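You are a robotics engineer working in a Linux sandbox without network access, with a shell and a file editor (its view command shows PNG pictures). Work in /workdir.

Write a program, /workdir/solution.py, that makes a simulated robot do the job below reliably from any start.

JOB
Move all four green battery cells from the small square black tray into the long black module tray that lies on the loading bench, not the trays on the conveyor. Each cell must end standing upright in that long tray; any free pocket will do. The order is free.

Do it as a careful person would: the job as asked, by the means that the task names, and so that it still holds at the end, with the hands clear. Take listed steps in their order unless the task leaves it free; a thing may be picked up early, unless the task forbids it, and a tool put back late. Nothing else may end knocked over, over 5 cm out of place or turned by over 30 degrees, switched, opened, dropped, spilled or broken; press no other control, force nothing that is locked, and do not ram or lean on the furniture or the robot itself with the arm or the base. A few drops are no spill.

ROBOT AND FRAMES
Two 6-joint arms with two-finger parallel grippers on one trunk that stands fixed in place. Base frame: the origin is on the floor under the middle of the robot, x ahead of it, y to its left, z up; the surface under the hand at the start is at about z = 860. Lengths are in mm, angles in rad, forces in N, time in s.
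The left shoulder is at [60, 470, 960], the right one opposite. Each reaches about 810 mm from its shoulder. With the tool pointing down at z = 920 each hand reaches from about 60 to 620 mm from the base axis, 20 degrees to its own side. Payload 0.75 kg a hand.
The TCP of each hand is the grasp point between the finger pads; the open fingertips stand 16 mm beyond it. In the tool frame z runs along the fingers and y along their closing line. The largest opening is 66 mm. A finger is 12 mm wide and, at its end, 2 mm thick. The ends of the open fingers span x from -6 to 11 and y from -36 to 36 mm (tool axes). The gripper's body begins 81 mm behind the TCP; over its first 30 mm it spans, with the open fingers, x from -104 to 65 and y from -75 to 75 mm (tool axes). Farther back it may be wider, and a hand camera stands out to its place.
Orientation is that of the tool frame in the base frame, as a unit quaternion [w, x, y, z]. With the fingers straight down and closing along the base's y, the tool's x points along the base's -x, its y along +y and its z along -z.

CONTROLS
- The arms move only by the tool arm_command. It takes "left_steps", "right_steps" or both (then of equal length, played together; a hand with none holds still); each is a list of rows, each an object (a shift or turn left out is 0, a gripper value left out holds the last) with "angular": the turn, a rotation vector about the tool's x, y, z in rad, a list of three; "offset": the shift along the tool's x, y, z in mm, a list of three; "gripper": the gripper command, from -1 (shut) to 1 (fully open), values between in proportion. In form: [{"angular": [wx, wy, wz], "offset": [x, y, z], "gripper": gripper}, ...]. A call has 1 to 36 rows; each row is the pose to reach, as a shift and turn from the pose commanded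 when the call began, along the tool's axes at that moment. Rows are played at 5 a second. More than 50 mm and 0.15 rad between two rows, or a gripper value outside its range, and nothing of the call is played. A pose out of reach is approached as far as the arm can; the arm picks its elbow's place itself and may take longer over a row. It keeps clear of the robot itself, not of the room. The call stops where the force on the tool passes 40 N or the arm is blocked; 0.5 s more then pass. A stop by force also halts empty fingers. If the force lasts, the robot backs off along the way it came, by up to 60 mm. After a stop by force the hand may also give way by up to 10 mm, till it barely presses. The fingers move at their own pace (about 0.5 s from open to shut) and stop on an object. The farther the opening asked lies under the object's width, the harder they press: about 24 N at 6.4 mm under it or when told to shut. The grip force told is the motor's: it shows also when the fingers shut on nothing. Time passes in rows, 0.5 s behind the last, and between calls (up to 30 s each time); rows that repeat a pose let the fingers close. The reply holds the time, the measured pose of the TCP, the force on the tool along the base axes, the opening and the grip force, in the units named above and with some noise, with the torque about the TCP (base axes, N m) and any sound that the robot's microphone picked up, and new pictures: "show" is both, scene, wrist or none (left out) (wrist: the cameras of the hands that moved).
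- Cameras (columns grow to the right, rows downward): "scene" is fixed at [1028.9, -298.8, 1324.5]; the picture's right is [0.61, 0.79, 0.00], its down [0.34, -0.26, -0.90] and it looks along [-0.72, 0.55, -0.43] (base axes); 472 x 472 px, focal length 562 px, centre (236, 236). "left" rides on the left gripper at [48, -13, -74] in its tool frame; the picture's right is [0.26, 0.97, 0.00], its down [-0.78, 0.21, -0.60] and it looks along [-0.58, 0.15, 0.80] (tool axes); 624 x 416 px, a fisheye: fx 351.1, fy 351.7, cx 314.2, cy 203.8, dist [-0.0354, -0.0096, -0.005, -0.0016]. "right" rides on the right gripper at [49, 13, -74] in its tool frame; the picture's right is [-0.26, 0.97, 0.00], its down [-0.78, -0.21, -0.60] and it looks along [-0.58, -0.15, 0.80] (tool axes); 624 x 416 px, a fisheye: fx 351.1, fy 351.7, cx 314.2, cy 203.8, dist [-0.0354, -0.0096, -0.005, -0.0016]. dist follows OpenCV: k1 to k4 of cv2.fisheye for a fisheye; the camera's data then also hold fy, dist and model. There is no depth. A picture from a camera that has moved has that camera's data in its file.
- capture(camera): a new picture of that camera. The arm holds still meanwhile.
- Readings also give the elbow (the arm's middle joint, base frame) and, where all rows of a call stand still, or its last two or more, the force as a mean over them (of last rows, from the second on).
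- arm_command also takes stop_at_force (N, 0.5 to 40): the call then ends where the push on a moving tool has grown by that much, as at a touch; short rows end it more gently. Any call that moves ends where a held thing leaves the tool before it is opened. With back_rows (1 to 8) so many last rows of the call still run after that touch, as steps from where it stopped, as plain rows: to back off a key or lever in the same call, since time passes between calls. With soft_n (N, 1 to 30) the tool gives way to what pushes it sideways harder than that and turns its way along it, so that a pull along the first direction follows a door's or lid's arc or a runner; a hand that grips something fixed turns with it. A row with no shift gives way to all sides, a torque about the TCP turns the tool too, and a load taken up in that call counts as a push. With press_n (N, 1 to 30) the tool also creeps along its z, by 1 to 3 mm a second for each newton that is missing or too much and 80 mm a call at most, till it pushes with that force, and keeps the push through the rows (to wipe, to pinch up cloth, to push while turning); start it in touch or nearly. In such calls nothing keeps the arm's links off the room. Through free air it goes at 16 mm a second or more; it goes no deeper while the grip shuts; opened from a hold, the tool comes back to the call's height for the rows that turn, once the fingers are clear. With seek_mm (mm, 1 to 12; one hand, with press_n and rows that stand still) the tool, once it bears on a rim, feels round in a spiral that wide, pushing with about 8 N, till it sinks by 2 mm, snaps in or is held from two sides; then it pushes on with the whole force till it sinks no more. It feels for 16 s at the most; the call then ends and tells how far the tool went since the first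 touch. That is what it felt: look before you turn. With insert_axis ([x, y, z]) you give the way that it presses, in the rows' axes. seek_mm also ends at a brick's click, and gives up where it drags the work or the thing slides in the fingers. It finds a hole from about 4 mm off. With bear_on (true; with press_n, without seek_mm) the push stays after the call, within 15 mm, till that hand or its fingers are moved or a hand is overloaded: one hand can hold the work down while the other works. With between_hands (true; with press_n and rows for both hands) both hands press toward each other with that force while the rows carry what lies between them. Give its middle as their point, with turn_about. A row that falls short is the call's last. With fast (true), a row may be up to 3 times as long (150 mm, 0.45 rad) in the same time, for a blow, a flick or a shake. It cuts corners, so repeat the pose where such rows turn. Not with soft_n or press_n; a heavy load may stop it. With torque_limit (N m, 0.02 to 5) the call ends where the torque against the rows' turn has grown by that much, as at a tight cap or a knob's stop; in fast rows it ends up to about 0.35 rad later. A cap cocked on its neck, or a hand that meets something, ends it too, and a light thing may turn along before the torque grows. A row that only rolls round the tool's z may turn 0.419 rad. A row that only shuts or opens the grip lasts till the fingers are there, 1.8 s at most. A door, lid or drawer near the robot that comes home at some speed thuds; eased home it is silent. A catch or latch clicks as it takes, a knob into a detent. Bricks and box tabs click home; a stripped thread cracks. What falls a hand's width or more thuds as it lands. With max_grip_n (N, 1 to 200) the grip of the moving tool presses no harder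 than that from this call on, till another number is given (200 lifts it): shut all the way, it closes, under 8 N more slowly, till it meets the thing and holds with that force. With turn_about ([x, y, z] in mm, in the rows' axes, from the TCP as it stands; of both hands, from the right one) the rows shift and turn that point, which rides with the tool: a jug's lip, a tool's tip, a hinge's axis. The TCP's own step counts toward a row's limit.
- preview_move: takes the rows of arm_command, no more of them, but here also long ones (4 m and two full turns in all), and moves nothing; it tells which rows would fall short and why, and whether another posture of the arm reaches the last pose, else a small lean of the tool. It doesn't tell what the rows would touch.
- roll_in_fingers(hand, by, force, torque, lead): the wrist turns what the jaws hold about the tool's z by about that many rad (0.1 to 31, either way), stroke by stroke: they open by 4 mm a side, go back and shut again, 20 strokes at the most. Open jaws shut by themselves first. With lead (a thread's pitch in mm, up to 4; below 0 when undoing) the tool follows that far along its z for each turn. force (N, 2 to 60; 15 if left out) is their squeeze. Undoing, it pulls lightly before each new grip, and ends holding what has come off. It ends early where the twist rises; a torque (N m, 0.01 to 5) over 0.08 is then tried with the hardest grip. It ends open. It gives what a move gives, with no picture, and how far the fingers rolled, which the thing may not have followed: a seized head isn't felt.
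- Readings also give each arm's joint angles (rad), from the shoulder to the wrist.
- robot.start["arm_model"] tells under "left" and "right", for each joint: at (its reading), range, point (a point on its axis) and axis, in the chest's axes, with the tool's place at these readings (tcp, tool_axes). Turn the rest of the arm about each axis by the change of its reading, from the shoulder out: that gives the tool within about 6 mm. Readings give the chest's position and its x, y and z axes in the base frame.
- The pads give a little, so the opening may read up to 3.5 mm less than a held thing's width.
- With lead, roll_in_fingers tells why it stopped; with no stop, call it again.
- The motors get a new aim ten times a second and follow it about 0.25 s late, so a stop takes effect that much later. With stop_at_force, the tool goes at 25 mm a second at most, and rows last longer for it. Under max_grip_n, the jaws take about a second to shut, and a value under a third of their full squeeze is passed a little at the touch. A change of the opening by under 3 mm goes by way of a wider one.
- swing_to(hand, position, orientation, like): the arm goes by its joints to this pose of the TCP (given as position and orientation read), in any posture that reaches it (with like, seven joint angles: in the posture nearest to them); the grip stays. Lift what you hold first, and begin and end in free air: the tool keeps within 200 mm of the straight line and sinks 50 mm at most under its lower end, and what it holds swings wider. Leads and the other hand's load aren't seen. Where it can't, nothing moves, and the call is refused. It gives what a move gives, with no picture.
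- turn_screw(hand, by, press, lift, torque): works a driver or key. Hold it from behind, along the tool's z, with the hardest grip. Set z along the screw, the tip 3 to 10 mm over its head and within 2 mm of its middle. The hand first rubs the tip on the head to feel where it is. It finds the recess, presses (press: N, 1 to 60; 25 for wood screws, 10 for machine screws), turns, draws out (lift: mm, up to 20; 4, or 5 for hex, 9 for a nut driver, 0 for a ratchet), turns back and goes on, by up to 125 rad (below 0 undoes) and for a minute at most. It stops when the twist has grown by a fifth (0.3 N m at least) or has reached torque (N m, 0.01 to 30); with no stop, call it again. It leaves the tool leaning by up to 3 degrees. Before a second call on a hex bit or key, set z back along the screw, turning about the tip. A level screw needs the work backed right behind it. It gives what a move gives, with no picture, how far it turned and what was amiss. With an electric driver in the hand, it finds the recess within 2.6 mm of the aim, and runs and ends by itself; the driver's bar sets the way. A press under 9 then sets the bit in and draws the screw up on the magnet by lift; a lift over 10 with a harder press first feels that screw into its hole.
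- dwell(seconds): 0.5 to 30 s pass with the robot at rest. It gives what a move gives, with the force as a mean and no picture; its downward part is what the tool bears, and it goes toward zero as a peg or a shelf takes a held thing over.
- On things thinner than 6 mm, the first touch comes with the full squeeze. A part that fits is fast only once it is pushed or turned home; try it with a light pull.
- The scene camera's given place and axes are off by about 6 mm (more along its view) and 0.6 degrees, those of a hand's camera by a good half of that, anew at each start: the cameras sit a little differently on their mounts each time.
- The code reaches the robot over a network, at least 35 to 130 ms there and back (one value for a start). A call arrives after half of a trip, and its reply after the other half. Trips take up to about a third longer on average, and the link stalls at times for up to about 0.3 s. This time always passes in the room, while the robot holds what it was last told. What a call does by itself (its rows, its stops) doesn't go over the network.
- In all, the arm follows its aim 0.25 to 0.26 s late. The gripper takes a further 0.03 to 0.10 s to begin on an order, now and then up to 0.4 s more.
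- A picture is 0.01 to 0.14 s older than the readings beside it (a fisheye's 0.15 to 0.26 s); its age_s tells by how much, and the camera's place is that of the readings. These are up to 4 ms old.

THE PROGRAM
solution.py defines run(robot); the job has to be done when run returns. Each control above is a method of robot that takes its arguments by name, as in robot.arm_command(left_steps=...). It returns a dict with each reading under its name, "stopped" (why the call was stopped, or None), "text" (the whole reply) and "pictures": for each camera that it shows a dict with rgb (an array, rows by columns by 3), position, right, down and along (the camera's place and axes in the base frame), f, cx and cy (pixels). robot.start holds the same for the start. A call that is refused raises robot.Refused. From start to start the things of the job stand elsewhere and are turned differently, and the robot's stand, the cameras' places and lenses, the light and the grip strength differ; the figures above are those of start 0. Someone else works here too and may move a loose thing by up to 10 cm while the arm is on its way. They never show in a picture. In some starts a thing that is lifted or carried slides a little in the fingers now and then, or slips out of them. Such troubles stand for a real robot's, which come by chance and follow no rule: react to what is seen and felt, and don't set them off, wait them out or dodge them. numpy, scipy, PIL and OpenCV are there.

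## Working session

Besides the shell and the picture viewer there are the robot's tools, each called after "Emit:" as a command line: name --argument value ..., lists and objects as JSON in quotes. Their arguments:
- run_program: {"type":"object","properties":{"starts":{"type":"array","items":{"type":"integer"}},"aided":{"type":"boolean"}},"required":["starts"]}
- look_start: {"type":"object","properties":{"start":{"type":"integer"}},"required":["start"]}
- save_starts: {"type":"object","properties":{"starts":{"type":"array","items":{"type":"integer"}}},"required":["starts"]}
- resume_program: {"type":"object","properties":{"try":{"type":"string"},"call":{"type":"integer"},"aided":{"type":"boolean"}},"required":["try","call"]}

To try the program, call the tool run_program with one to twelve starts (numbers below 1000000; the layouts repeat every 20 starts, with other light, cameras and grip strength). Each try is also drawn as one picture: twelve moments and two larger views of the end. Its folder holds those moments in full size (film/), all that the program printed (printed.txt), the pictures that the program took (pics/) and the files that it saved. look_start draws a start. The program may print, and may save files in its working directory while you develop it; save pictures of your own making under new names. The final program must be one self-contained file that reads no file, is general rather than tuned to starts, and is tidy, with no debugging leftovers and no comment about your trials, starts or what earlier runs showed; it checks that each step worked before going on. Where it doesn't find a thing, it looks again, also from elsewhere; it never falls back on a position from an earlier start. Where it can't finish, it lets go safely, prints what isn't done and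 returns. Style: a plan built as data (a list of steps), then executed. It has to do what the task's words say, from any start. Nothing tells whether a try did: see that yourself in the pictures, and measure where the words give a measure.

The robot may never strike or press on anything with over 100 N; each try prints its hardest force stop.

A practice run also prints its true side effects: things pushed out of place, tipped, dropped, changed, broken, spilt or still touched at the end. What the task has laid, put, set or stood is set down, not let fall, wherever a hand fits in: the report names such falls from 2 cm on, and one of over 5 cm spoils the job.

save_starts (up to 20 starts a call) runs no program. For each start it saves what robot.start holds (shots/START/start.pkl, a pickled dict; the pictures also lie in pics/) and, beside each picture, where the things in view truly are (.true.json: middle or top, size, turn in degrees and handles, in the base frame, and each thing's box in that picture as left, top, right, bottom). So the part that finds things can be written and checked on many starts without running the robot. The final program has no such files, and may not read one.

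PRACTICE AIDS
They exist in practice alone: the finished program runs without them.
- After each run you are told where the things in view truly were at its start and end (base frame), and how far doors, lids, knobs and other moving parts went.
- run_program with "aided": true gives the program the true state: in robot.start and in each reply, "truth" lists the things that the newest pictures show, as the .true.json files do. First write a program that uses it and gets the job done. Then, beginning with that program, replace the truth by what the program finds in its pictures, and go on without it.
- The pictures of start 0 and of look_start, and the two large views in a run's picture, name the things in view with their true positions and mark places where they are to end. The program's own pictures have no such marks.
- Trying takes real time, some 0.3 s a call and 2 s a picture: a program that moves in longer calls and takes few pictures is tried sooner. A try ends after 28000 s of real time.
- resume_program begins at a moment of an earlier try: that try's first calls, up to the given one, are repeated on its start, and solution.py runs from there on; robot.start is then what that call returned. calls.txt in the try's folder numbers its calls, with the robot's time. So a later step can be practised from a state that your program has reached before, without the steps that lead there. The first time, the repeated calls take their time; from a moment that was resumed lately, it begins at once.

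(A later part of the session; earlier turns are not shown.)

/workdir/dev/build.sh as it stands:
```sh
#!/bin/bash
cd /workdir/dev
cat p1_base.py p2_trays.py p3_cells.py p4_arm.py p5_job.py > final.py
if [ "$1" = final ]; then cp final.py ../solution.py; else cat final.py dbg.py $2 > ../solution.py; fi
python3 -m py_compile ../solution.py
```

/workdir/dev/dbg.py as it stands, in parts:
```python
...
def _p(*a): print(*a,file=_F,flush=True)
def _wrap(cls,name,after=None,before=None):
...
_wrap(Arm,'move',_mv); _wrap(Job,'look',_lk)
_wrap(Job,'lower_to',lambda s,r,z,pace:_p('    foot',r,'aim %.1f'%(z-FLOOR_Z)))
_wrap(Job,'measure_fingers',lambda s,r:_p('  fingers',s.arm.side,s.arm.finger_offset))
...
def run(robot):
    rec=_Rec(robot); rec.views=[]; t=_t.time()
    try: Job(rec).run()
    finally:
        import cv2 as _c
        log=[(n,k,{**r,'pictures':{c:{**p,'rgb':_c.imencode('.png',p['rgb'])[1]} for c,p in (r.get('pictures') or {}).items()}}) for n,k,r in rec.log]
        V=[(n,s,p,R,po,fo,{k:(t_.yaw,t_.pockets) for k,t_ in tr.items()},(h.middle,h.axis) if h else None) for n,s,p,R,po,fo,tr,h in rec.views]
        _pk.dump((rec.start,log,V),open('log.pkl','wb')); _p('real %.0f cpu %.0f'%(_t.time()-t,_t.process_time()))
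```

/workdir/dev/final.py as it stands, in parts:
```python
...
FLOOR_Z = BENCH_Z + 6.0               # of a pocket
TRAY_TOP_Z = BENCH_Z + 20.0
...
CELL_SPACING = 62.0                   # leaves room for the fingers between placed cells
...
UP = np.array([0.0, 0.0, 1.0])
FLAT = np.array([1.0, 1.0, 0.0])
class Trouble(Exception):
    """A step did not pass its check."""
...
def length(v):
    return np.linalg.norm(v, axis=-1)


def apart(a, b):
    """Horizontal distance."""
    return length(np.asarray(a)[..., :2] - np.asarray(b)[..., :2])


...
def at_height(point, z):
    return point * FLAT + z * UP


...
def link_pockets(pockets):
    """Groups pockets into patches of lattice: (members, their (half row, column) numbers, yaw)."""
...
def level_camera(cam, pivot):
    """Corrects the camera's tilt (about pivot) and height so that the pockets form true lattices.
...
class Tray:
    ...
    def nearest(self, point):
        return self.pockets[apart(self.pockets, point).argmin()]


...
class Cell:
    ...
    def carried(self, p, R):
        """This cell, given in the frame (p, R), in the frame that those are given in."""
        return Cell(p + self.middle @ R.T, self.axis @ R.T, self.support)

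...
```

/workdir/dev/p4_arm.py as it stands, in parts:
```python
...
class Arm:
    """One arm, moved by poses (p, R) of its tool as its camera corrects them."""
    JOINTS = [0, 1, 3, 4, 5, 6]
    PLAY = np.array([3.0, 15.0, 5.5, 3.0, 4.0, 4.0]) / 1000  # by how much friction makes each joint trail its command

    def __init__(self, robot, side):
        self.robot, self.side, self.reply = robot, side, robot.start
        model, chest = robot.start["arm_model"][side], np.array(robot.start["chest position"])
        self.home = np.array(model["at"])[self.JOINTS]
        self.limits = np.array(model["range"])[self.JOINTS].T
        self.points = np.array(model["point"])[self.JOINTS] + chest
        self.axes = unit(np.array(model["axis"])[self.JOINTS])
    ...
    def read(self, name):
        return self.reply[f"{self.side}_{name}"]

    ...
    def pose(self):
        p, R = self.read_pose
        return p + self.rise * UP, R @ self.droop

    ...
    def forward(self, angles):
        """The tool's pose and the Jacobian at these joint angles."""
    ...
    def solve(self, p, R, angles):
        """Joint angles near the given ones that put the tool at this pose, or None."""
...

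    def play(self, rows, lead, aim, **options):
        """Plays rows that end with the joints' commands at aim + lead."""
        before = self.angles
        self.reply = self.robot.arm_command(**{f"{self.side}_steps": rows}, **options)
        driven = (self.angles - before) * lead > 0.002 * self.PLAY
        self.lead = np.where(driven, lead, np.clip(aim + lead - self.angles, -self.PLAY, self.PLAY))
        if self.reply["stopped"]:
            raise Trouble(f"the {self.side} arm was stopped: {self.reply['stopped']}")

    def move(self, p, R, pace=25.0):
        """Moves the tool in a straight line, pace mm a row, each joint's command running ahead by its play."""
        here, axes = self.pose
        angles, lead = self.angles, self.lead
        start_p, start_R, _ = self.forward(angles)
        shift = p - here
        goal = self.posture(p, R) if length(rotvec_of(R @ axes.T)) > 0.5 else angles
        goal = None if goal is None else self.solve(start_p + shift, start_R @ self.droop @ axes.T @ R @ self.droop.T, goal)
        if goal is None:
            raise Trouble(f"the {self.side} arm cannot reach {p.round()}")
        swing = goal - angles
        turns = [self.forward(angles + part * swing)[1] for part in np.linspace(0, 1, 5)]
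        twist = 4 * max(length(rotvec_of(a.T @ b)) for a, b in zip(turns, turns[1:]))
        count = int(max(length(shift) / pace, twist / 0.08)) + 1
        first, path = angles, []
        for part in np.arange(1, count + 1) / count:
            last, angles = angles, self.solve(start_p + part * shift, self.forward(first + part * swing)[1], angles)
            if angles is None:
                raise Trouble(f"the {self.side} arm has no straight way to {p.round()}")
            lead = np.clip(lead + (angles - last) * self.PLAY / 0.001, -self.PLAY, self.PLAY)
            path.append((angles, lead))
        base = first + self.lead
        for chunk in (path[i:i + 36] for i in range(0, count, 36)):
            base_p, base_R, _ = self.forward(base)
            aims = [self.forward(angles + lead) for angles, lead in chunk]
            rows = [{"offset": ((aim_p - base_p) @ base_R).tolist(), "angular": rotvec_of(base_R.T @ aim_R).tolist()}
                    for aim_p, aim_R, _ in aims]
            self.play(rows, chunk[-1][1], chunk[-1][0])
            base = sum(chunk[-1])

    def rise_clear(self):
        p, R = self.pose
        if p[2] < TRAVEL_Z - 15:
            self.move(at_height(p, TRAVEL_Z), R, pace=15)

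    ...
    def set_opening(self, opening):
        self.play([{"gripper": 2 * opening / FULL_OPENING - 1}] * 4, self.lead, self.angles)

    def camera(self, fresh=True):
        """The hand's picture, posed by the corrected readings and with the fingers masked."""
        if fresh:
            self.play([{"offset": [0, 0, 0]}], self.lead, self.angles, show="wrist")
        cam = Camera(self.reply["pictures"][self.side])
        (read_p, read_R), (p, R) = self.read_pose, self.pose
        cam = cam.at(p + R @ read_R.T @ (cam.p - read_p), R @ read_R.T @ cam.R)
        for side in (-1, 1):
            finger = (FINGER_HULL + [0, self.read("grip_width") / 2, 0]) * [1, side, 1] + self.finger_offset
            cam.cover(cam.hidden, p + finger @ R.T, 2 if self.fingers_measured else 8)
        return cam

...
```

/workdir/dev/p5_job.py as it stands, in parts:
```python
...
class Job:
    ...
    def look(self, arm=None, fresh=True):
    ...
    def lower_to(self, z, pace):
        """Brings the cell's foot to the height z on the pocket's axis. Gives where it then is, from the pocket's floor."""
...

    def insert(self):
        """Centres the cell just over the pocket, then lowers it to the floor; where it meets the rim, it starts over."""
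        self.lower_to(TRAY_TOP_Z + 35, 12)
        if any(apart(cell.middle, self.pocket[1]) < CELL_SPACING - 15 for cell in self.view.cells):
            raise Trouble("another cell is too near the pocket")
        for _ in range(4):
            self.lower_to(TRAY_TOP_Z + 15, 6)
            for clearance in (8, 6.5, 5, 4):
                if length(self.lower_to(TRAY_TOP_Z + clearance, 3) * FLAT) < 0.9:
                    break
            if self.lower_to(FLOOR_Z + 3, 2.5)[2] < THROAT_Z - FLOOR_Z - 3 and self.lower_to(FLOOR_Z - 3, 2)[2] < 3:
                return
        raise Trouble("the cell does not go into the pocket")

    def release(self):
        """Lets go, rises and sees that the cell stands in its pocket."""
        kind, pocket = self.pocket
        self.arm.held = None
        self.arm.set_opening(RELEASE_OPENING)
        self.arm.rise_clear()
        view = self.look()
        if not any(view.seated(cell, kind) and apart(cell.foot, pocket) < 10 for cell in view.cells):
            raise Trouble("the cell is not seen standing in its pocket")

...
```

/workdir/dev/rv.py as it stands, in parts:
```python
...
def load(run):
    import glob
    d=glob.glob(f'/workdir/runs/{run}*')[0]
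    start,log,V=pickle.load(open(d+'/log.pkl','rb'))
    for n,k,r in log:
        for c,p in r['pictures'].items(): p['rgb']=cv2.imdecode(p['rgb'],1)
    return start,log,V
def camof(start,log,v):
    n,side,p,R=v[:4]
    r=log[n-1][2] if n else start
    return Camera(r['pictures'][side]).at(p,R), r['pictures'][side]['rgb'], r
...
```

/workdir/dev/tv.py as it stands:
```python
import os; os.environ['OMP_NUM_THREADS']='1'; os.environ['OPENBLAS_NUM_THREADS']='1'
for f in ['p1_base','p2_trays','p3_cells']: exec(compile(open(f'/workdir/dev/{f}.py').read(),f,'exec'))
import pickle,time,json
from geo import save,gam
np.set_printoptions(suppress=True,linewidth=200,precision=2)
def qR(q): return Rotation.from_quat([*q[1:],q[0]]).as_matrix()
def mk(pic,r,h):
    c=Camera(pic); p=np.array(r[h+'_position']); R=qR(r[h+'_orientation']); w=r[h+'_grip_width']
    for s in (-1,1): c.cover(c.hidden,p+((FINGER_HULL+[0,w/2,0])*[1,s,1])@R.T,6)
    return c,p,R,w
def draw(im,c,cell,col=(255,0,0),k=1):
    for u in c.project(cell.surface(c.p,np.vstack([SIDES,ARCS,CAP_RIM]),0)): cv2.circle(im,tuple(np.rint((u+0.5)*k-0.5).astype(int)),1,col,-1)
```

```bash
cd /workdir/dev; python3 - <<'E'
s=open('p4_arm.py').read()
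s=s.replace("PLAY = np.array([3.0, 15.0, 5.5, 3.0, 4.0, 4.0])","PLAY = np.array([2.2, 15.0, 4.5, 3.0, 4.0, 3.0])")
s=s.replace('''    def rise_clear(self):''','''    def nudge(self, shift):
        """Shifts the command by a small step. The joints stick and slip, so only the readings tell what comes of it."""
        angles = self.angles
        p, R, _ = self.forward(angles + self.lead)
        aim = self.solve(p + shift, R, angles)
        if aim is None:
            raise Trouble(f"the {self.side} arm is at the end of its reach")
        self.play([{"offset": (part * shift @ R).tolist()} for part in (0.5, 1, 1, 1)], aim)

    def rise_clear(self):''')
s=s.replace('''    def play(self, rows, lead, aim, **options):
        """Plays rows that end with the joints' commands at aim + lead."""
        before = self.angles
        self.reply = self.robot.arm_command(**{f"{self.side}_steps": rows}, **options)
        driven = (self.angles - before) * lead > 0.002 * self.PLAY
        self.lead = np.where(driven, lead, np.clip(aim + lead - self.angles, -self.PLAY, self.PLAY))
''','''    def play(self, rows, aim=None, **options):
        """Plays rows that take the joints' commands to aim, or leave them where they are."""
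        before = self.angles
        aim = before + self.lead if aim is None else aim
        self.reply = self.robot.arm_command(**{f"{self.side}_steps": rows}, **options)
        self.lead = np.clip(aim - self.angles + np.sign(self.angles - before) * self.PLAY * (np.abs(self.angles - before) > 0.015),
                            -self.PLAY, self.PLAY)
''')
s=s.replace("self.play(rows, chunk[-1][1], chunk[-1][0])\n            base = sum(chunk[-1])","base = sum(chunk[-1])\n            self.play(rows, base)")
s=s.replace("* 4, self.lead, self.angles)","* 4)").replace('''}], self.lead, self.angles, show="wrist")''','''}], show="wrist")''')
open('p4_arm.py','w').write(s)
s=open('p5_job.py').read()
a=s.index("    def insert(self):"); b=s.index("    def release(self):")
s=s[:a]+'''    def foot_from_pocket(self):
        return self.arm.held.carried(*self.arm.pose).foot - at_height(self.pocket[1], TRAY_TOP_Z)

    def feel_in(self):
        """Lowers the foot in small steps, and only while it is well centred. Tells whether it has passed the pocket's rim."""
        unspent = 0.0
        for _ in range(30):
            miss = self.foot_from_pocket()
            if miss[2] < -4.5:
                return True
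            if unspent > 7:
                break
            down = 2.0 if length(miss * FLAT) < 0.8 + 0.3 * abs(miss[2] - 0.5) else 0.0
            self.arm.nudge(-0.8 * miss * FLAT - down * UP)
            unspent = max(0.0, unspent + down + self.foot_from_pocket()[2] - miss[2])
        return False

    def insert(self):
        """Centres the cell just over the pocket, then lowers it to the floor; where it meets the rim, it starts over."""
        self.lower_to(TRAY_TOP_Z + 35, 12)
        if any(apart(cell.middle, self.pocket[1]) < CELL_SPACING - 15 for cell in self.view.cells):
            raise Trouble("another cell is too near the pocket")
        for _ in range(5):
            self.lower_to(TRAY_TOP_Z + 9, 5)
            if self.feel_in() and self.lower_to(FLOOR_Z - 2, 2)[2] < 3:
                return
        raise Trouble("the cell does not go into the pocket")

'''+s[b:]
open('p5_job.py','w').write(s)
s=open('dbg.py').read()
s=s.replace("_wrap(Job,'lower_to'","""def _nd(s,r,shift):
    j=s.robot.job
    _p('   nudge #%d'%len(s.robot.log),shift,'->',j.foot_from_pocket() if s.held is not None and j.pocket else s.pose[0],'F',s.read('wrist_force'))
    if _os.environ.get('X') or (DIAG and s.held is not None and j.foot_from_pocket()[2]<2):
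        j.look(); k,pk=j.pocket; _p('      seen',j.view.held.foot-at_height(j.view.trays[k].nearest(pk),TRAY_TOP_Z))
DIAG=True
_wrap(Arm,'nudge',_nd)
_wrap(Job,'lower_to'""")
s=s.replace("try: Job(rec).run()","try: rec.job=Job(rec); rec.job.run()")
open('dbg.py','w').write(s)
E
./build.sh dbg
```

```text
(no output)
```

Emit:
run_program --starts '[0,1]'

```text
start 0: the program crashed; ended at 239 s after 165 calls; force stops 0; side effects: none; picture: runs/006_start0/film.png
truly, at the start (base frame, mm): green battery cell middle [400.0, 171.0, 898.0], turned 180.0 degrees; module tray top [548.0, 110.0, 866.0], turned 180.0 degrees; green battery cell middle [276.0, 171.0, 898.0], turned 180.0 degrees; green battery cell middle [389.0, 48.0, 898.0], turned -180.0 degrees; green battery cell middle [266.0, 48.0, 898.0], turned 180.0 degrees; spare tray middle [343.0, 110.0, 870.0], turned 180.0 degrees; module tray middle [548.0, 110.0, 870.0], turned 180.0 degrees; kitchen scale tare button middle [709.0, 205.0, 879.0], slid to -0.0 (shut 0.0, open 2.0)
truly, at the end (base frame, mm): green battery cell middle [482.0, 196.0, 898.0], turned -164.0 degrees; module tray top [548.0, 110.0, 866.0], turned 180.0 degrees; green battery cell middle [491.0, 271.0, 898.0], turned -146.0 degrees; green battery cell middle [533.0, 319.0, 898.0], turned -137.0 degrees; green battery cell middle [264.0, 51.0, 898.0], turned -179.0 degrees; kitchen scale tare button middle [709.0, 205.0, 879.0], slid to -0.0 (shut 0.0, open 2.0); module tray middle [548.0, 110.0, 870.0], turned 180.0 degrees; kitchen scale middle [795.0, 260.0, 869.0], turned -90.0 degrees; spare tray middle [340.0, 113.0, 870.0], turned -180.0 degrees; scan button middle [782.0, 40.0, 890.0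], slid to -0.0 (shut 0.0, open 4.0); code reader middle [788.0, 40.0, 876.0], turned 180.0 degrees; reject tray middle [843.0, 550.0, 873.0], turned 180.0 degrees; sponge middle [400.0, -870.0, 976.0]
truly, parts that move: kitchen scale tare button slides from 0 (shut) to 2 (open) mm: -0 at the start, -0 to -0 on the way, -0 at the end; charger start button slides from 0 (shut) to 4 (open) mm: -0 at the start, -0 to -0 on the way, -0 at the end; scan button slides from 0 (shut) to 4 (open) mm: -0 at the start, -0 to -0 on the way, -0 at the end
Trying again: the left arm cannot reach [ 539.  315. 1000.]
Trying again: the left arm cannot reach [ 539.  315. 1000.]
Trying again: the left arm cannot reach [ 539.  315. 1000.]
Trying again: the left arm cannot reach [ 539.  315. 1000.]
Trying again: the left arm cannot reach [ 539.  315. 1000.]
Trying again: the left arm cannot reach [ 539.  315. 1000.]
Trying again: the left arm cannot reach [ 539.  315. 1000.]
Trying again: the left arm cannot reach [ 539.  315. 1000.]
Trying again: the left arm cannot reach [ 539.  315. 1000.]
Trying again: the left arm cannot reach [ 539.  314. 1000.]
Trying again: the left arm cannot reach [ 539.  314. 1000.]
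Trying again: the left arm cannot reach [ 539.  314. 1000.]
Traceback (most recent call last):
  File "solution.py", line 1131, in run
    try: rec.job=Job(rec); rec.job.run()
                           ~~~~~~~~~~~^^
  File "solution.py", line 1081, in run
    self.park(arm)
    ~~~~~~~~~^^^^^
  File "solution.py", line 873, in park
    arm.travel(home, tool_axes(0.0, 0.0))
    ~~~~~~~~~~^^^^^^^^^^^^^^^^^^^^^^^^^^^
  File "solution.py", line 719, in travel
    self.rise_clear()
    ~~~~~~~~~~~~~~~^^
  File "solution.py", line 715, in rise_clear
    self.move(at_height(p, TRAVEL_Z), R, pace=15)
    ~~~~~~~~~^^^^^^^^^^^^^^^^^^^^^^^^^^^^^^^^^^^^
  File "solution.py", line 1102, in g
    try: r=f(self,*a,**k)
           ~^^^^^^^^^^^^^
  File "solution.py", line 682, in move
    raise Trouble(f"the {self.side} arm cannot reach {p.round()}")
<run_path>.Trouble: the left arm cannot reach [ 539.  314. 1000.]

start 1: the program crashed; ended at 56 s after 34 calls; force stops 0; side effects: near cell is still touched; picture: runs/006_start1/film.png
truly, at the start (base frame, mm): green battery cell middle [367.0, -17.0, 898.0], turned 180.0 degrees; module tray top [529.0, -19.0, 866.0], turned 180.0 degrees; green battery cell middle [243.0, -17.0, 898.0], turned 180.0 degrees; green battery cell middle [356.0, -140.0, 898.0], turned -180.0 degrees; green battery cell middle [233.0, -140.0, 898.0], turned 180.0 degrees; spare tray middle [310.0, -78.0, 870.0], turned 180.0 degrees; module tray middle [529.0, -19.0, 870.0], turned 180.0 degrees; kitchen scale tare button middle [709.0, 105.0, 879.0], slid to -0.0 (shut 0.0, open 2.0); charger start button middle [655.0, -366.0, 904.0], slid to -0.0 (shut 0.0, open 4.0)
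truly, at the end (base frame, mm): green battery cell middle [365.0, -19.0, 898.0], turned -180.0 degrees; module tray top [529.0, -19.0, 866.0], turned 180.0 degrees; green battery cell middle [241.0, -19.0, 898.0], turned 180.0 degrees; green battery cell middle [354.0, -141.0, 898.0], turned -180.0 degrees; green battery cell middle [464.0, -229.0, 912.0], turned 146.0 degrees; spare tray middle [308.0, -80.0, 870.0], turned -180.0 degrees; module tray middle [529.0, -19.0, 870.0], turned 180.0 degrees; marker pen middle [730.0, -200.0, 869.0], turned -96.0 degrees; scan button middle [782.0, -60.0, 890.0], slid to -0.0 (shut 0.0, open 4.0); code reader middle [787.0, -60.0, 876.0], turned 180.0 degrees; insulating tape middle [830.0, -200.0, 869.0], turned 180.0 degrees; charger left contact pin middle [756.0, -455.0, 1026.0], slid to -0.0 (shut 0.0, open 4.0); charger lid middle [767.0, -475.0, 1004.0], turned to 100.0 degrees (shut 0.0, open 100.0); charger right contact pin middle [756.0, -495.0, 1026.0], slid to -0.0 (shut 0.0, open 4.0); kitchen scale tare button middle [709.0, 105.0, 879.0], slid to -0.0 (shut 0.0, open 2.0)
truly, parts that move: kitchen scale tare button slides from 0 (shut) to 2 (open) mm: -0 at the start, -0 to -0 on the way, -0 at the end; charger start button slides from 0 (shut) to 4 (open) mm: -0 at the start, -0 to -0 on the way, -0 at the end; charger mode switch turns from -60 (shut) to 60 (open) degrees: 0 at the start, 0 to 0 on the way, 0 at the end; scan button slides from 0 (shut) to 4 (open) mm: -0 at the start, -0 to -0 on the way, -0 at the end; charger left contact pin slides from 0 (shut) to 4 (open) mm: -0 at the start, -0 to -0 on the way, -0 at the end; charger lid turns from 0 (shut) to 100 (open) degrees: 100 at the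 start, 100 to 100 on the way, 100 at the end; charger right contact pin slides from 0 (shut) to 4 (open) mm: -0 at the start, -0 to -0 on the way, -0 at the end
Traceback (most recent call last):
  File "solution.py", line 1131, in run
    try: rec.job=Job(rec); rec.job.run()
                           ~~~~~~~~~~~^^
  File "solution.py", line 1077, in run
    self.execute(steps)
    ~~~~~~~~~~~~^^^^^^^
  File "solution.py", line 1102, in g
    try: r=f(self,*a,**k)
           ~^^^^^^^^^^^^^
  File "solution.py", line 1057, in execute
    getattr(self, step.action)(*([] if step.place is None else [step.place]))
    ~~~~~~~~~~~~~~~~~~~~~~~~~~^^^^^^^^^^^^^^^^^^^^^^^^^^^^^^^^^^^^^^^^^^^^^^^
  File "solution.py", line 1102, in g
    try: r=f(self,*a,**k)
           ~^^^^^^^^^^^^^
  File "solution.py", line 1027, in insert
    if self.feel_in() and self.lower_to(FLOOR_Z - 2, 2)[2] < 3:
       ~~~~~~~~~~~~^^
  File "solution.py", line 1016, in feel_in
    self.arm.nudge(-0.8 * miss * FLAT - down * UP)
    ~~~~~~~~~~~~~~^^^^^^^^^^^^^^^^^^^^^^^^^^^^^^^^
  File "solution.py", line 1106, in g
    if after: after(self,r,*a,**k)
              ~~~~~^^^^^^^^^^^^^^^
  File "solution.py", line 1122, in _nd
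    j.look(); k,pk=j.pocket; _p('      seen',j.view.held.foot-at_height(j.view.trays[k].nearest(pk),TRAY_TOP_Z))
                                                                        ~~~~~~~~~~~~^^^
KeyError: 'long'
```

```bash
cd /workdir/runs; cut -c1-170 006_start0/trace.txt | sed -n '30,400p' | grep -v '^PLAN\|^EXEC' | awk '!/look #/ || /held/' | head -230
```

```text
  move #19 l t 33.8 [398.9 165.5 911.8] err [-0.3 -0.8  0.2] rot [-0.3  0.1 -0.4] lean 0 F [1.2, -1.4, 5.2]
    cells [394.3 167.6 898.5] 1.00/0.87;
LIFT
  move #22 l t 38.8 [398.7 165.1 935.8] err [-0.8  1.  -5.4] rot [ 0.7  0.8 -0. ] lean 0 F [-0.3, -1.1, -9.0]
  move #23 l t 40.4 [ 397.9  166.1 1000. ] err [-1.3  0.9  0.7] rot [0.  0.1 0.1] lean 1 F [0.8, -0.3, -9.5]
  look #24 l 86 {'long': [543.0, 107.0], 'square': [337.0, 106.0]} rise -5.6 [-3.4  1.9 -0.1] held [-2.8  0.3 16.8] [-5.9 -0.1] 0.76
CARRY
    cells [260.9  42.5 898.5] 1.00/0.87;
  move #25 l t 43.3 [ 475.7  194.  1005.2] err [ 0.5 -1.7  3.7] rot [-0.4 -0.3 -0.1] lean 6 F [-17.5, 10.1, -5.6]
  look #26 l 74 {'long': [545.0, 108.0]} rise -5.6 [-3.5  2.  -0.1] held [-3.4  0.2 17.1] [-6.  -0.2] 0.81
    cells [386.6  44.8 898.5] 1.00/0.88;
INSERT
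  move #27 l t 46.1 [477.  195.3 967.5] err [1.9 0.4 5.2] rot [-0.4 -0.5 -0.3] lean 6 F [2.1, -2.1, 5.9]
  look #28 l 66 {'long': [546.0, 108.0]} rise -5.6 [-3.4  1.9 -0.1] held [-3.2  0.2 16.9] [-5.9 -0.3] 0.81
    foot [ 1.9  0.3 53.6] aim 49.0
    cells [388.3  46.6 912.5] 1.00/0.84;
  move #29 l t 49.6 [477.4 194.9 941.3] err [-1.  -0.3 -1. ] rot [-0.1  0.2  0.3] lean 6 F [2.4, -1.4, 5.3]
  look #30 l 58 {'long': [547.0, 109.0]} rise -5.2 [-3.2  1.7 -0.1] held [-2.8  0.2 16.6] [-6.  -0.3] 0.82
    foot [-2.2 -0.4 22.3] aim 23.0
   nudge #31 [ 1.8  0.3 -2. ] -> [-2.3  0.1  3.5] F [-5.4, 3.0, 2.1]
   nudge #32 [ 1.8 -0.1 -0. ] -> [-2.3  0.2  0.9] F [-15.4, 9.6, -2.9]
  look #33 l 51 {'long': [547.0, 109.0]} rise -5.3 [-3.2  1.8 -0.1] held [-3.1  0.1 16.8] [-6.  -0.3] 0.82
      seen [-2.  -0.1  0.6]
   nudge #34 [ 1.6  0.1 -0. ] -> [ 0.3 -0.1  0.2] F [-17.9, 9.9, -4.2]
  look #35 l 50 {'long': [547.0, 109.0]} rise -5.2 [-3.2  1.8 -0.1] held [-2.9  0.2 16.9] [-5.9 -0.3] 0.82
      seen [ 0.6 -0.1  0.3]
   nudge #36 [-0.4  0.  -2. ] -> [1.3 0.3 0.4] F [-6.3, 3.8, 2.5]
  look #37 l 52 {'long': [547.0, 109.0]} rise -5.0 [-3.1  1.7 -0.2] held [-2.8 -0.  17. ] [-6.  -0.3] 0.81
      seen [1.1 0.1 0.4]
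   nudge #38 [-0.9 -0.1 -0. ] -> [ 1.7 -0.2  0.1] F [1.7, -0.7, 3.7]
  look #39 l 49 {'long': [547.0, 108.0]} rise -5.0 [-3.1  1.7 -0.1] held [-3.  -0.1 16.6] [-6.  -0.2] 0.82
      seen [ 1.5 -0.1 -0.1]
   nudge #40 [-1.2  0.2  0. ] -> [ 1.5 -0.2 -0.4] F [13.7, -6.9, 11.6]
  look #41 l 47 {'long': [547.0, 108.0]} rise -5.1 [-3.1  1.7 -0.1] held [-3.1 -0.  16.6] [-6.  -0.4] 0.81
      seen [ 1.6 -0.1 -0.6]
   nudge #42 [-1.5  0.2  0. ] -> [ 1.2 -0.1 -0.5] F [13.4, -6.9, 8.1]
  look #43 l 52 {'long': [547.0, 109.0]} rise -5.4 [-3.2  1.8 -0.1] held [-3.2  0.  16.8] [-4.9 -0.7] 0.81
      seen [ 1.7 -0.1 -1. ]
   nudge #44 [-1.5  0.1  0. ] -> [ 0.5  0.1 -1.3] F [16.2, -8.6, 9.6]
  look #45 l 53 {'long': [547.0, 109.0]} rise -5.5 [-3.2  1.7 -0.1] held [-3.7  0.2 16.7] [-3.6 -1.4] 0.80
      seen [ 1.7 -0.1 -1.1]
   nudge #46 [-1.3  0.   0. ] -> [ 0.4  0.4 -1.6] F [15.9, -8.2, 9.7]
  look #47 l 52 {'long': [547.0, 109.0]} rise -5.3 [-3.1  1.7 -0.1] held [-4.2  0.6 16.6] [-1.9 -1.7] 0.81
      seen [ 1.7 -0.2 -1.2]
   nudge #48 [-1.5  0.   0. ] -> [ 1.5 -0.2 -1.5] F [15.8, -8.0, 9.6]
  look #49 l 50 {'long': [547.0, 109.0]} rise -5.1 [-3.1  1.8 -0.1] held [-4.4  0.5 16.7] [-1.3 -1.9] 0.81
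      seen [ 1.7 -0.4 -1.4]
   nudge #50 [-1.5  0.3  0. ] -> [ 0.3  0.6 -1.9] F [14.0, -7.9, 7.9]
  look #51 l 48 {'long': [547.0, 109.0]} rise -5.2 [-3.1  1.7 -0.1] held [-4.8  0.2 16.5] [ 1.2 -1.8] 0.79
      seen [ 1.6 -0.6 -1.6]
   nudge #52 [-1.1  0.5  0. ] -> [ 0.3  0.2 -2.1] F [16.7, -8.7, 8.8]
  look #53 l 49 {'long': [547.0, 109.0]} rise -4.8 [-3.1  1.8 -0.1] held [-5.1  0.2 16.4] [ 2.6 -1.7] 0.77
      seen [ 1.1 -0.5 -1.6]
   nudge #54 [-0.8  0.4 -2. ] -> [ 0.3 -0.2 -1.7] F [14.1, -7.6, 10.5]
  look #55 l 45 {'long': [547.0, 109.0]} rise -5.2 [-3.1  1.8 -0.1] held [-5.5  0.5 16.4] [ 3.2 -1.6] 0.75
      seen [ 0.8 -0.5 -2. ]
   nudge #56 [-0.8  0.3 -2. ] -> [ 0.6 -0.1 -2.1] F [14.0, -6.6, 11.7]
  look #57 l 48 {'long': [547.0, 109.0]} rise -5.1 [-3.1  1.8 -0.2] held [-5.7  0.5 16.5] [ 3.7 -1.8] 0.77
      seen [ 0.8 -0.5 -2.1]
   nudge #58 [-0.8  0.1 -2. ] -> [ 0.7  0.  -2.4] F [10.2, -4.6, 11.7]
  look #59 l 47 {'long': [547.0, 109.0]} rise -5.2 [-3.1  1.8 -0.1] held [-5.9  0.6 16.4] [ 4.2 -1.9] 0.75
      seen [ 0.9 -0.4 -2.4]
   nudge #60 [-1.   0.1 -2. ] -> [ 0.3 -0.2 -5.5] F [7.3, -2.1, 6.6]
  look #61 l 47 {'long': [547.0, 109.0], 'square': [342.0, 103.0]} rise -5.9 [-3.3  1.8 -0.1] held [-6.1  0.5 16.4] [ 4.5 -2. ] 0.72
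      seen [ 0.6 -0.3 -6.4]
  move #62 l t 91.6 [478.8 194.6 915.7] err [-0.7  0.8  1.2] rot [-0.2  0.  -0. ] lean 5 F [-15.7, 10.3, 3.5]
  look #63 l 49 {'long': [546.0, 107.0]} rise -4.5 [-3.3  1.9 -0.1] held [-6.6  0.1 16.3] [ 6.6 -1.6] 0.76
    foot [-0.   0.   0.8] aim -2.0
RELEASE
  move #65 l t 96.2 [ 477.4  194.6 1000. ] err [ -2.    0.6 -13.5] rot [ 0.9  1.4 -0.1] lean 6 F [-16.6, 10.4, -7.4]
    cells [384.3  46.  898.5] 1.00/0.88; [476.9 193.  898.5] 1.00/0.81;
FIND [266.7 166.3 898.5]
  move #68 l t 101.8 [ 243.7  200.1 1020. ] err [-0.1  2.   0.9] rot [-0.1 -0.6  0.1] lean 0 F [9.7, -11.7, 5.0]
    cells [265.9 166.9 898.5] 1.00/0.82; [381.6  46.4 898.5] 1.00/0.83; [258.6  42.9 898.5] 1.00/0.82;
GRASP
  move #70 l t 104.4 [ 270.2  163.7 1000. ] err [-1.3  0.7 -3.7] rot [ 0.7  0.4 -0.1] lean 0 F [-7.2, 11.6, -3.3]
  move #71 l t 105.5 [270.2 163.7 966.8] err [ 1.9 -1.9  3. ] rot [ 0.1 -0.  -0.1] lean 0 F [1.0, -1.7, 6.4]
    cells [382.8  47.5 898.5] 1.00/0.78; [266.2 166.6 898.5] 1.00/0.86;
  move #73 l t 108.6 [270.5 163.4 923.8] err [ 0.9 -1.5 -2.5] rot [-0.1 -0.   0.2] lean 0 F [1.7, -1.8, 6.6]
    cells [266.7 166.8 898.5] 1.00/0.88; [386.9  46.2 898.5] 1.00/0.86;
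  move #75 l t 110.7 [271.  163.7 911.8] err [ 0.2 -0.3 -0.1] rot [-0.4 -0.3 -0.3] lean 0 F [0.4, -1.8, 7.4]
    cells [266.9 167.  898.6] 1.00/0.87; [387.5  46.5 898.5] 1.00/0.79;
LIFT
  move #78 l t 115.6 [270.9 163.8 935.8] err [-0.9  1.5 -5.6] rot [ 0.6  0.4 -0.3] lean 0 F [0.8, -0.5, -9.8]
  move #79 l t 117.2 [ 270.   165.3 1000. ] err [-0.9  0.6  1.8] rot [-0.1  0.1  0.3] lean 0 F [0.6, -0.5, -8.4]
  look #80 l 47 {'long': [540.0, 159.0]} rise -5.4 [-3.2  1.9 -0.2] held [-0.3 -0.7  9. ] [-0.  -0.3] 0.81
CARRY
    cells [381.4  46.3 898.5] 1.00/0.88;
  move #81 l t 121.9 [476.2 243.9 997.2] err [-0.7 -2.2 -0.2] rot [-0.6  0.3 -0.1] lean 0 F [-19.0, 8.6, -7.3]
  look #82 l 49 {'long': [545.0, 108.0], 'square': [339.0, 107.0]} rise -5.0 [-3.7  2.  -0.2] held [-0.4  0.1 10.4] [-0.1 -0.3] 0.83
    cells [477.4 193.5 898.5] 1.00/0.78; [385.8  45.  898.5] 1.00/0.83;
INSERT
  move #83 l t 124.6 [491.6 267.4 960.7] err [ 1.6 -1.6  1.6] rot [-0.3 -0.2 -0.5] lean 0 F [2.5, -1.5, 5.8]
  look #84 l 35 {'long': [548.0, 107.0]} rise -3.9 [-3.1  1.8 -0.2] held [-0.4  0.3 10.5] [-0.1 -0.3] 0.85
    foot [ 0.9  0.1 49.9] aim 49.0
    cells [479.7 192.  898.5] 1.00/0.82;
  move #85 l t 127.6 [492.9 266.1 934.8] err [-0.   0.9  0.7] rot [-0.  -0.1  0.4] lean 0 F [3.4, -0.3, 6.4]
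  look #86 l 27 {'long': [548.0, 108.0]} rise -4.2 [-3.4  2.2 -0.2] held [-0.3  0.  10.1] [-0.1 -0.2] 0.83
    foot [-0.1  0.6 23.5] aim 23.0
   nudge #87 [ 0.1 -0.5 -2. ] -> [-0.5 -0.4  6.8] F [-0.1, 0.7, 5.2]
   nudge #88 [ 0.4  0.3 -2. ] -> [ 0.4 -0.9  4.7] F [3.0, -1.1, 5.7]
   nudge #89 [-0.3  0.7 -2. ] -> [ 0.4 -0.9  3.8] F [2.2, -1.5, 6.3]
   nudge #90 [-0.3  0.7 -2. ] -> [-0.2 -0.3  0.3] F [4.1, -1.4, 5.5]
  look #91 l 30 {'long': [549.0, 108.0]} rise -4.4 [-3.3  1.8 -0.2] held [-0.2 -0.2 10. ] [-0.1 -0.2] 0.82
      seen [-0.6 -0.5 -0.1]
   nudge #92 [ 0.3  0.5 -2. ] -> [-0.1 -0.7 -0.5] F [1.7, -0.8, 5.5]
  look #93 l 29 {'long': [549.0, 108.0]} rise -4.4 [-3.4  1.8 -0.2] held [-0.4  0.3 10.2] [-0.2 -0.2] 0.82
      seen [-0.4 -0.6 -1. ]
   nudge #94 [-0.1  0.3 -2. ] -> [-0.   0.6 -3.5] F [4.3, -3.1, 5.1]
  look #95 l 27 {'long': [549.0, 108.0]} rise -4.2 [-3.3  1.8 -0.2] held [-0.4  0.2 10.6] [ 0.1 -0.4] 0.83
      seen [-0.5  0.5 -4.8]
  move #96 l t 142.2 [492.7 266.5 909.9] err [-0.4  0.7  2.2] rot [ 0.2 -0.  -0.1] lean 0 F [3.9, 0.4, 12.3]
  look #97 l 25 {'long': [549.0, 108.0]} rise -4.5 [-3.3  1.9 -0.2] held [-0.7  0.3 10.3] [ 0.9 -0.3] 0.81
    foot [-0.2  0.4  0.1] aim -2.0
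RELEASE
  move #99 l t 146.8 [ 491.3  266.8 1000. ] err [ -0.7   1.1 -11.8] rot [ 0.5  1.1 -0.2] lean 1 F [0.5, 0.0, -8.5]
    cells [478.5 193.5 898.5] 1.00/0.85; [487.4 267.7 898.5] 1.00/0.81;
FIND [381.   43.5 898.5]
  move #102 l t 152.6 [ 356.4   76.1 1020. ] err [1.3 1.3 1.9] rot [ 0.4 -0.8  0.3] lean 0 F [-14.5, 19.3, -8.4]
    cells [473.5 192.6 898.5] 1.00/0.90; [380.7  46.3 898.5] 1.00/0.86; [483.9 267.9 898.5] 1.00/0.82;
GRASP
  move #104 l t 155.1 [ 385.1   43.5 1000. ] err [-1.5  1.1  0.7] rot [ 0.3 -0.3 -0.2] lean 0 F [-17.3, 22.5, -9.4]
  move #105 l t 156.3 [385.1  43.5 966.8] err [ 1.6 -3.7  3. ] rot [ 0.  -0.2 -0.1] lean 0 F [13.9, -18.4, 6.5]
    cells [381.5  46.6 898.5] 1.00/0.82; [475.3 193.4 898.5] 1.00/0.74;
  move #107 l t 159.5 [385.9  43.8 923.8] err [  0.9   1.6 -11.9] rot [ 0.5  0.5 -0.2] lean 0 F [17.3, -22.8, 1.4]
    cells [381.9  46.8 898.5] 1.00/0.88;
  move #109 l t 161.6 [386.3  44.  911.8] err [ 0.1  1.1 -2.5] rot [0.3 0.1 0.4] lean 0 F [18.0, -22.1, 1.5]
    cells [382.3  46.  898.6] 1.00/0.72;
  move #111 l t 163.5 [386.8  43.3 911.9] err [-1.2  1.8  4.9] rot [ 0.1 -0.2 -0.1] lean 0 F [-15.6, 18.5, -4.1]
    cells [381.4  46.5 898.5] 1.00/0.86;
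  move #113 l t 165.7 [385.8  43.7 911.8] err [ 1.2 -0.9  2.4] rot [-0.2 -0.   0. ] lean 0 F [10.8, -14.6, 3.0]
    cells [381.8  46.5 898.5] 1.00/0.88;
LIFT
  move #116 l t 170.6 [387.   43.4 936.8] err [-1.2  1.6 -7.4] rot [0.7 0.6 0.2] lean 0 F [-3.5, 4.0, -8.8]
  move #117 l t 172.2 [ 385.8   45.  1000. ] err [0.2 0.  2.6] rot [-0.3 -0.3  0.3] lean 1 F [-18.7, 23.3, -11.1]
  look #118 l 72 {'long': [542.0, 106.0]} rise -5.4 [-3.3  1.8 -0.2] held [ 1.2 -0.1 10.4] [ 0.5 -0.1] 0.82
CARRY
    cells [475.6 192.1 898.5] 1.00/0.88;
  move #119 l t 177.0 [492.2 265.6 998.6] err [ 2.5 -0.5 -5.3] rot [-0.3  0.8 -0.1] lean 0 F [21.8, -10.7, 4.0]
  look #120 l 46 {'long': [545.0, 108.0]} rise -4.2 [-3.6  2.3 -0.2] held [ 0.7  0.1 10.6] [ 0.5 -0. ] 0.88
    cells [478.2 193.4 898.5] 1.00/0.82; [486.9 267.7 898.5] 1.00/0.75;
  move #121 l t 179.6 [534.2 317.3 998.9] err [-4.3  3.6  3.9] rot [-0.3 -0.3  0.1] lean 1 F [-21.6, 7.3, -8.6]
  look #122 l 55 {'long': [547.0, 108.0]} rise -3.6 [-3.9  1.9 -0.2] held [ 0.9 -0.2 10.5] [ 0.3 -0.1] 0.81
    cells [479.9 193.8 898.5] 1.00/0.85; [489.2 268.3 898.5] 1.00/0.84;
INSERT
  move #123 l t 182.4 [536.1 317.9 960.7] err [3.7 0.4 0.2] rot [-0.  -0.6  0.3] lean 0 F [3.8, -1.5, 5.4]
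  look #124 l 33 {'long': [549.0, 108.0]} rise -3.7 [-4.   1.8 -0.2] held [ 0.8  0.1 11. ] [0.4 0.1] 0.83
    foot [ 3.7  0.5 48. ] aim 49.0
    cells [481.3 193.6 898.5] 1.00/0.88; [490.  268.  898.5] 1.00/0.84;
  move #125 l t 185.8 [536.6 317.6 935.3] err [ 0.3 -0.8  1.6] rot [-0.3  0.3 -0.2] lean 0 F [4.3, -2.2, 6.7]
  look #126 l 23 {'long': [550.0, 108.0]} rise -4.1 [-3.8  1.9 -0.2] held [ 0.7 -0.2 10.7] [ 0.4 -0. ] 0.85
    foot [-0.1 -1.2 24.2] aim 23.0
   nudge #127 [ 0.1  1.  -2. ] -> [-1.1 -1.1  7.7] F [-0.6, 0.3, 2.8]
   nudge #128 [ 0.8  0.9 -2. ] -> [-1.2 -0.8  5.3] F [4.0, -2.2, 5.4]
   nudge #129 [ 0.9  0.6 -2. ] -> [-0.5  0.7  2.5] F [-7.0, 3.1, 2.0]
   nudge #130 [ 0.4 -0.6 -2. ] -> [-0.1  0.6  0.5] F [-8.7, 3.4, 2.1]
  look #131 l 20 {'long': [550.0, 108.0]} rise -4.2 [-3.8  1.9 -0.2] held [ 1.  -0.1 10.5] [0.3 0.1] 0.82
      seen [-0.3  0.7  0.5]
   nudge #132 [ 0.3 -0.5 -2. ] -> [ 0.4  0.4 -0.7] F [-7.5, 2.9, 2.3]
  look #133 l 21 {'long': [550.0, 108.0]} rise -4.3 [-3.8  2.  -0.2] held [ 1.1  0.1 10.6] [0.3 0.1] 0.83
      seen [ 0.7  0.2 -0.9]
   nudge #134 [-0.3 -0.4 -2. ] -> [ 0.8  0.2 -1. ] F [-5.6, 1.0, 6.5]
  look #135 l 21 {'long': [550.0, 108.0]} rise -4.1 [-3.7  2.1 -0.2] held [ 1.   0.1 10.5] [ 0.3 -0. ] 0.85
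      seen [ 1.1  0.1 -0.7]
   nudge #136 [-0.7 -0.2 -2. ] -> [ 1.9 -0.5 -0.9] F [14.9, -2.5, 14.5]
  look #137 l 19 {'long': [551.0, 108.0]} rise -3.8 [-3.8  1.9 -0.2] held [ 1.2  0.3 10.6] [ 0.1 -0.5] 0.82
      seen [ 1.8 -0.1 -0.7]
   nudge #138 [-1.7 -0.   0. ] -> [ 1.8 -0.1 -0.9] F [16.8, -2.8, 14.1]
  look #139 l 20 {'long': [550.0, 108.0]} rise -4.3 [-3.8  2.  -0.2] held [ 0.9 -0.1 10. ] [ 1.  -0.6] 0.82
      seen [ 2.  -0.3 -0.9]
   nudge #140 [-1.6  0.2  0. ] -> [ 1.2 -0.3 -1. ] F [16.8, -2.8, 15.0]
  look #141 l 19 {'long': [550.0, 108.0]} rise -4.1 [-3.9  2.  -0.2] held [ 0.5  0.3 10.3] [ 2.5 -0.8] 0.82
      seen [ 2.2 -0.5 -1.2]
   nudge #142 [-1.9  0.1  0. ] -> [-0.1 -0.  -2.7] F [16.4, -3.2, 13.3]
  look #143 l 19 {'long': [550.0, 108.0]} rise -4.2 [-3.8  2.1 -0.2] held [0.3 0.2 9.5] [ 6.9 -1.5] 0.77
      seen [ 2.3 -0.7 -1.8]
   nudge #144 [-1.9  0.5  0. ] -> [-1.2  1.  -3.5] F [14.7, -3.3, 13.3]
  look #145 l 21 {'long': [551.0, 108.0]} rise -4.0 [-3.8  1.9 -0.2] held [-0.   0.2  9.1] [13.1 -0.8] 0.73
      seen [ 2.3 -0.7 -2.4]
   nudge #146 [-1.9  0.4  0. ] -> [ 0.5  0.2 -3.7] F [14.8, -3.6, 10.8]
  look #147 l 18 {'long': [551.0, 108.0]} rise -3.9 [-3.9  2.  -0.2] held [-0.2  0.3  8.5] [16.4 -0.4] 0.82
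      seen [ 1.8 -0.6 -2.6]
   nudge #148 [-1.8  0.3  0. ] -> [ 1.2 -0.4 -3.1] F [14.8, -3.3, 11.2]
  look #149 l 19 {'long': [550.0, 108.0]} rise -3.7 [-3.9  2.3 -0.2] held [-0.3  0.2  8.8] [18.  -0.7] 0.85
      seen [ 1.4 -0.7 -3. ]
   nudge #150 [-1.3  0.5 -2. ] -> [-0.9  0.3 -6.1] F [10.4, -2.0, 8.8]
  look #151 l 20 {'long': [550.0, 109.0]} rise -3.8 [-4.1  2.1 -0.2] held [-0.6  0.2  8.4] [21.4 -0.6] 0.84
      seen [ 0.9 -0.9 -5.5]
  move #152 l t 220.7 [538.8 316.8 905.3] err [ 0.6 -0.4  0.9] rot [ 0.1 -0.4  0.4] lean 22 F [-25.8, 8.6, 0.7]
  look #153 l 17 {'long': [543.0, 108.0]} rise -1.2 [-5.   1.3 -0.5] held [-0.5  0.1  8.5] [20.9 -0.5] 0.83
    foot [-0.6 -0.4  1.2] aim -2.0
RELEASE
!! TROUBLE the left arm cannot reach [ 539.  315. 1000.]
real 362 cpu 29
```

```bash
cd /workdir/runs; cut -c1-170 006_start1/trace.txt
```

```text
  look #0 l 96 {'long': [528.0, -24.0], 'square': [309.0, -80.0]} rise 0.2 [1.  1.6 0. ]
  look #0 r 87 {'long': [523.0, -12.0], 'square': [285.0, -75.0]} rise -1.3 [-0.8  2.8 -0. ]
PLAN
SURVEY
  move #2 l t 5.9 [ 299.9  470.2 1060. ] err [-3.4 -1.5  0.3] rot [-0.7 -0.2 -0. ] lean 0 F [11.9, -1.2, 3.5]
  move #3 r t 8.9 [ 299.9 -129.3 1060. ] err [ 0.6  0.2 -2.8] rot [-0.6  0.1 -0.1] lean 0 F [-9.5, -14.3, -7.5]
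  look #4 r 146 {'long': [524.0, -14.0], 'square': [306.0, -77.0]} rise -1.8 [-2.6  1.2  0. ]
    cells [362.1 -14.5 898.5] 1.00/0.79; [238.  -16.8 898.5] 1.00/0.80; [ 353.1 -137.6  898.5] 1.00/0.69;
  move #5 r t 12.1 [ 235.9 -190.4 1060. ] err [ 1.2 -0.1  1.9] rot [ 0.3 -0.6 -0. ] lean 0 F [8.1, 11.8, 6.8]
  look #6 r 129 {'long': [524.0, -13.0], 'square': [306.0, -76.0]} rise -2.5 [-2.5  1.2  0. ]
    cells [ 353.4 -136.7  898.5] 1.00/0.78; [ 230.  -139.5  898.5] 1.00/0.73; [362.3 -13.3 898.5] 1.00/0.77;
EXECUTE
FIND [ 230.  -139.5  898.5]
  move #8 r t 18.1 [ 299.9 -469.8 1000. ] err [-3.6  1.5 -1.7] rot [0.8 0.4 0.3] lean 0 F [1.0, 0.4, 8.1]
  fingers right [ 5.   1.1 -2.7]
  move #10 r t 22.2 [ 211.3 -175.9 1020. ] err [ 1.4 -4.2 -4.1] rot [-1.   0.6 -0.3] lean 0 F [-5.9, -13.0, -7.7]
  look #11 r 111 {'long': [523.0, -11.0], 'square': [306.0, -75.0]} rise -2.4 [-2.4  1.3  0. ]
    cells [ 229.8 -138.8  898.5] 1.00/0.78; [237.4 -14.9 898.5] 1.00/0.87; [ 353.4 -134.8  898.5] 1.00/0.72; [361.7 -12.2 898.5] 1.00/0.81;
GRASP
  move #12 r t 24.8 [ 233.8 -133.4 1000. ] err [-1.3  1.2 -0.4] rot [-0.2 -0.1  0.7] lean 8 F [-5.1, -12.8, -4.2]
  move #13 r t 25.9 [ 233.8 -133.4  968.3] err [0.1 3.4 2.2] rot [ 0.5 -0.1  0.4] lean 8 F [0.8, 2.1, 7.1]
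  look #14 r 68 {'long': [521.0, -7.0], 'square': [304.0, -74.0]} rise -2.4 [-2.3  1.2  0. ]
    cells [ 229.  -138.9  898.5] 1.00/0.82; [235.1 -15.  898.5] 1.00/0.81; [358.4 -11.2 898.5] 1.00/0.74;
  move #15 r t 28.9 [ 233.  -133.5  925.3] err [ 1.5 -0.5 -0.7] rot [ 0.1  0.1 -0.3] lean 8 F [1.0, 2.9, 8.0]
  look #16 r 25 {'square': [303.0, -73.0]} rise -2.5 [-2.2  1.3 -0. ]
    cells [ 227.9 -138.6  898.6] 1.00/0.90; [232.6 -17.5 912.4] 1.00/0.61; [354.5 -12.2 898.5] 1.00/0.73;
  move #17 r t 31.3 [ 231.8 -133.3  913.3] err [ 0.8 -0.1  0.8] rot [ 0.1  0.1 -0.6] lean 8 F [1.6, 2.2, 6.8]
  look #18 r 14 {'square': [303.0, -73.0]} rise -2.5 [-2.1  1.5 -0. ]
    cells [ 227.9 -138.3  898.6] 1.00/0.86; [233.  -15.9 898.5] 1.00/0.64; [353.4 -12.9 912.5] 1.00/0.79;
LIFT
  move #20 r t 36.1 [ 232.  -132.8  938.1] err [-1.8 -2.4 -4.6] rot [-0.6  0.2 -0.2] lean 8 F [-0.4, 0.3, -10.9]
  move #21 r t 37.6 [ 230.2 -135.2 1000. ] err [-1.1 -1.8 -0.1] rot [0. 0. 0.] lean 7 F [0.8, 0.2, -9.7]
  look #22 r 57 {'long': [523.0, -8.0]} rise -2.1 [-2.4  1.2  0. ] held [ 1.9  0.2 11.3] [-7.4  0.2] 0.80
CARRY
    cells [341.2 -31.1 912.5] 1.00/0.82; [ 349.1 -136.6  912.5] 1.00/0.69;
  move #23 r t 42.1 [ 469.3 -217.  1001.2] err [ 2.   3.6 -0.9] rot [0.5 1.1 0.5] lean 7 F [-16.4, -10.1, -7.2]
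  look #24 r 42 {'long': [519.0, -17.0]} rise -1.2 [-2.6  1.5  0. ] held [ 1.6  0.  11.9] [-7.5  0.4] 0.78
    cells [354.4 -18.4 898.5] 1.00/0.74;
INSERT
  move #25 r t 44.8 [ 463.5 -225.8  963.7] err [ 1.6  1.8 -1.3] rot [-0.1  0.   0. ] lean 7 F [17.6, 11.6, 1.0]
  look #26 r 22 {'long': [518.0, -15.0]} rise -1.3 [-2.5  1.5  0. ] held [ 1.8  0.1 11.6] [-7.4  0.4] 0.80
    foot [ 1.2  0.2 47.1] aim 49.0
    cells
  move #27 r t 47.5 [ 463.7 -225.   937.4] err [-0.5 -0.7  2.7] rot [ 0.2 -0.5 -0.5] lean 7 F [3.9, 1.5, 6.3]
  look #28 r 16 {'long': [517.0, -14.0]} rise 0.4 [-1.5  1.  -0.1] held [ 1.6  0.1 11.5] [-7.4  0.4] 0.78
    foot [-1.4  0.1 26.4] aim 23.0
   nudge #29 [ 1.1 -0.  -2. ] -> [-1.8 -0.6 10.8] F [-1.5, -0.8, 2.7]
   nudge #30 [ 1.4  0.5 -2. ] -> [-1.6 -1.1  6.9] F [-8.6, -4.6, 0.4]
   nudge #31 [ 1.3  0.9 -2. ] -> [-0.8 -0.6  4.9] F [-6.4, -3.3, 2.2]
   nudge #32 [ 0.7  0.5 -2. ] -> [-0.1 -0.4  2.7] F [-8.7, -4.5, 0.8]
   nudge #33 [ 0.1  0.3 -2. ] -> [ 1.  -0.4  2. ] F [-3.5, -1.6, 2.6]
  look #34 r 15 {} rise 0.4 [-1.5  1.  -0.1] held [ 1.5  0.  11.4] [-7.6  0.3] 0.82
real 73 cpu 9
```

```bash
cd /workdir/dev; python3 rv.py 006_start1 26 28 34 18; python3 - <<'E'
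exec(open('/workdir/dev/rv.py').read().split("if __name__")[0])
start,log,V=load('006_start1')
v=[v for v in V if v[0]==34][0]; cam,rgb,r=camof(start,log,v)
c2,pk,pa=level_camera(cam,v[4][0]); print(len(pk),[(p,len(n)) for p,n in pa]); print([(len(m),y) for m,n,y in link_pockets(pk)]); print(pk)
E
```

```text
15 []
[]
[[ 377.63 -118.81  877.2 ]
 [ 439.64  -55.03  877.2 ]
 [ 443.33 -103.95  877.2 ]
 [ 445.23 -153.09  877.2 ]
 [ 447.24 -202.64  877.2 ]
 [ 448.7  -252.57  877.2 ]
 [ 454.8  -128.    877.2 ]
 [ 456.68 -177.46  877.2 ]
 [ 470.18 -252.01  877.2 ]
 [ 491.43 -251.35  877.2 ]
 [ 541.86 -174.54  877.2 ]
 [ 562.76 -172.93  877.2 ]
 [ 574.81 -197.74  877.2 ]
 [ 584.23 -172.03  877.2 ]
 [ 596.66 -196.85  877.2 ]]
```

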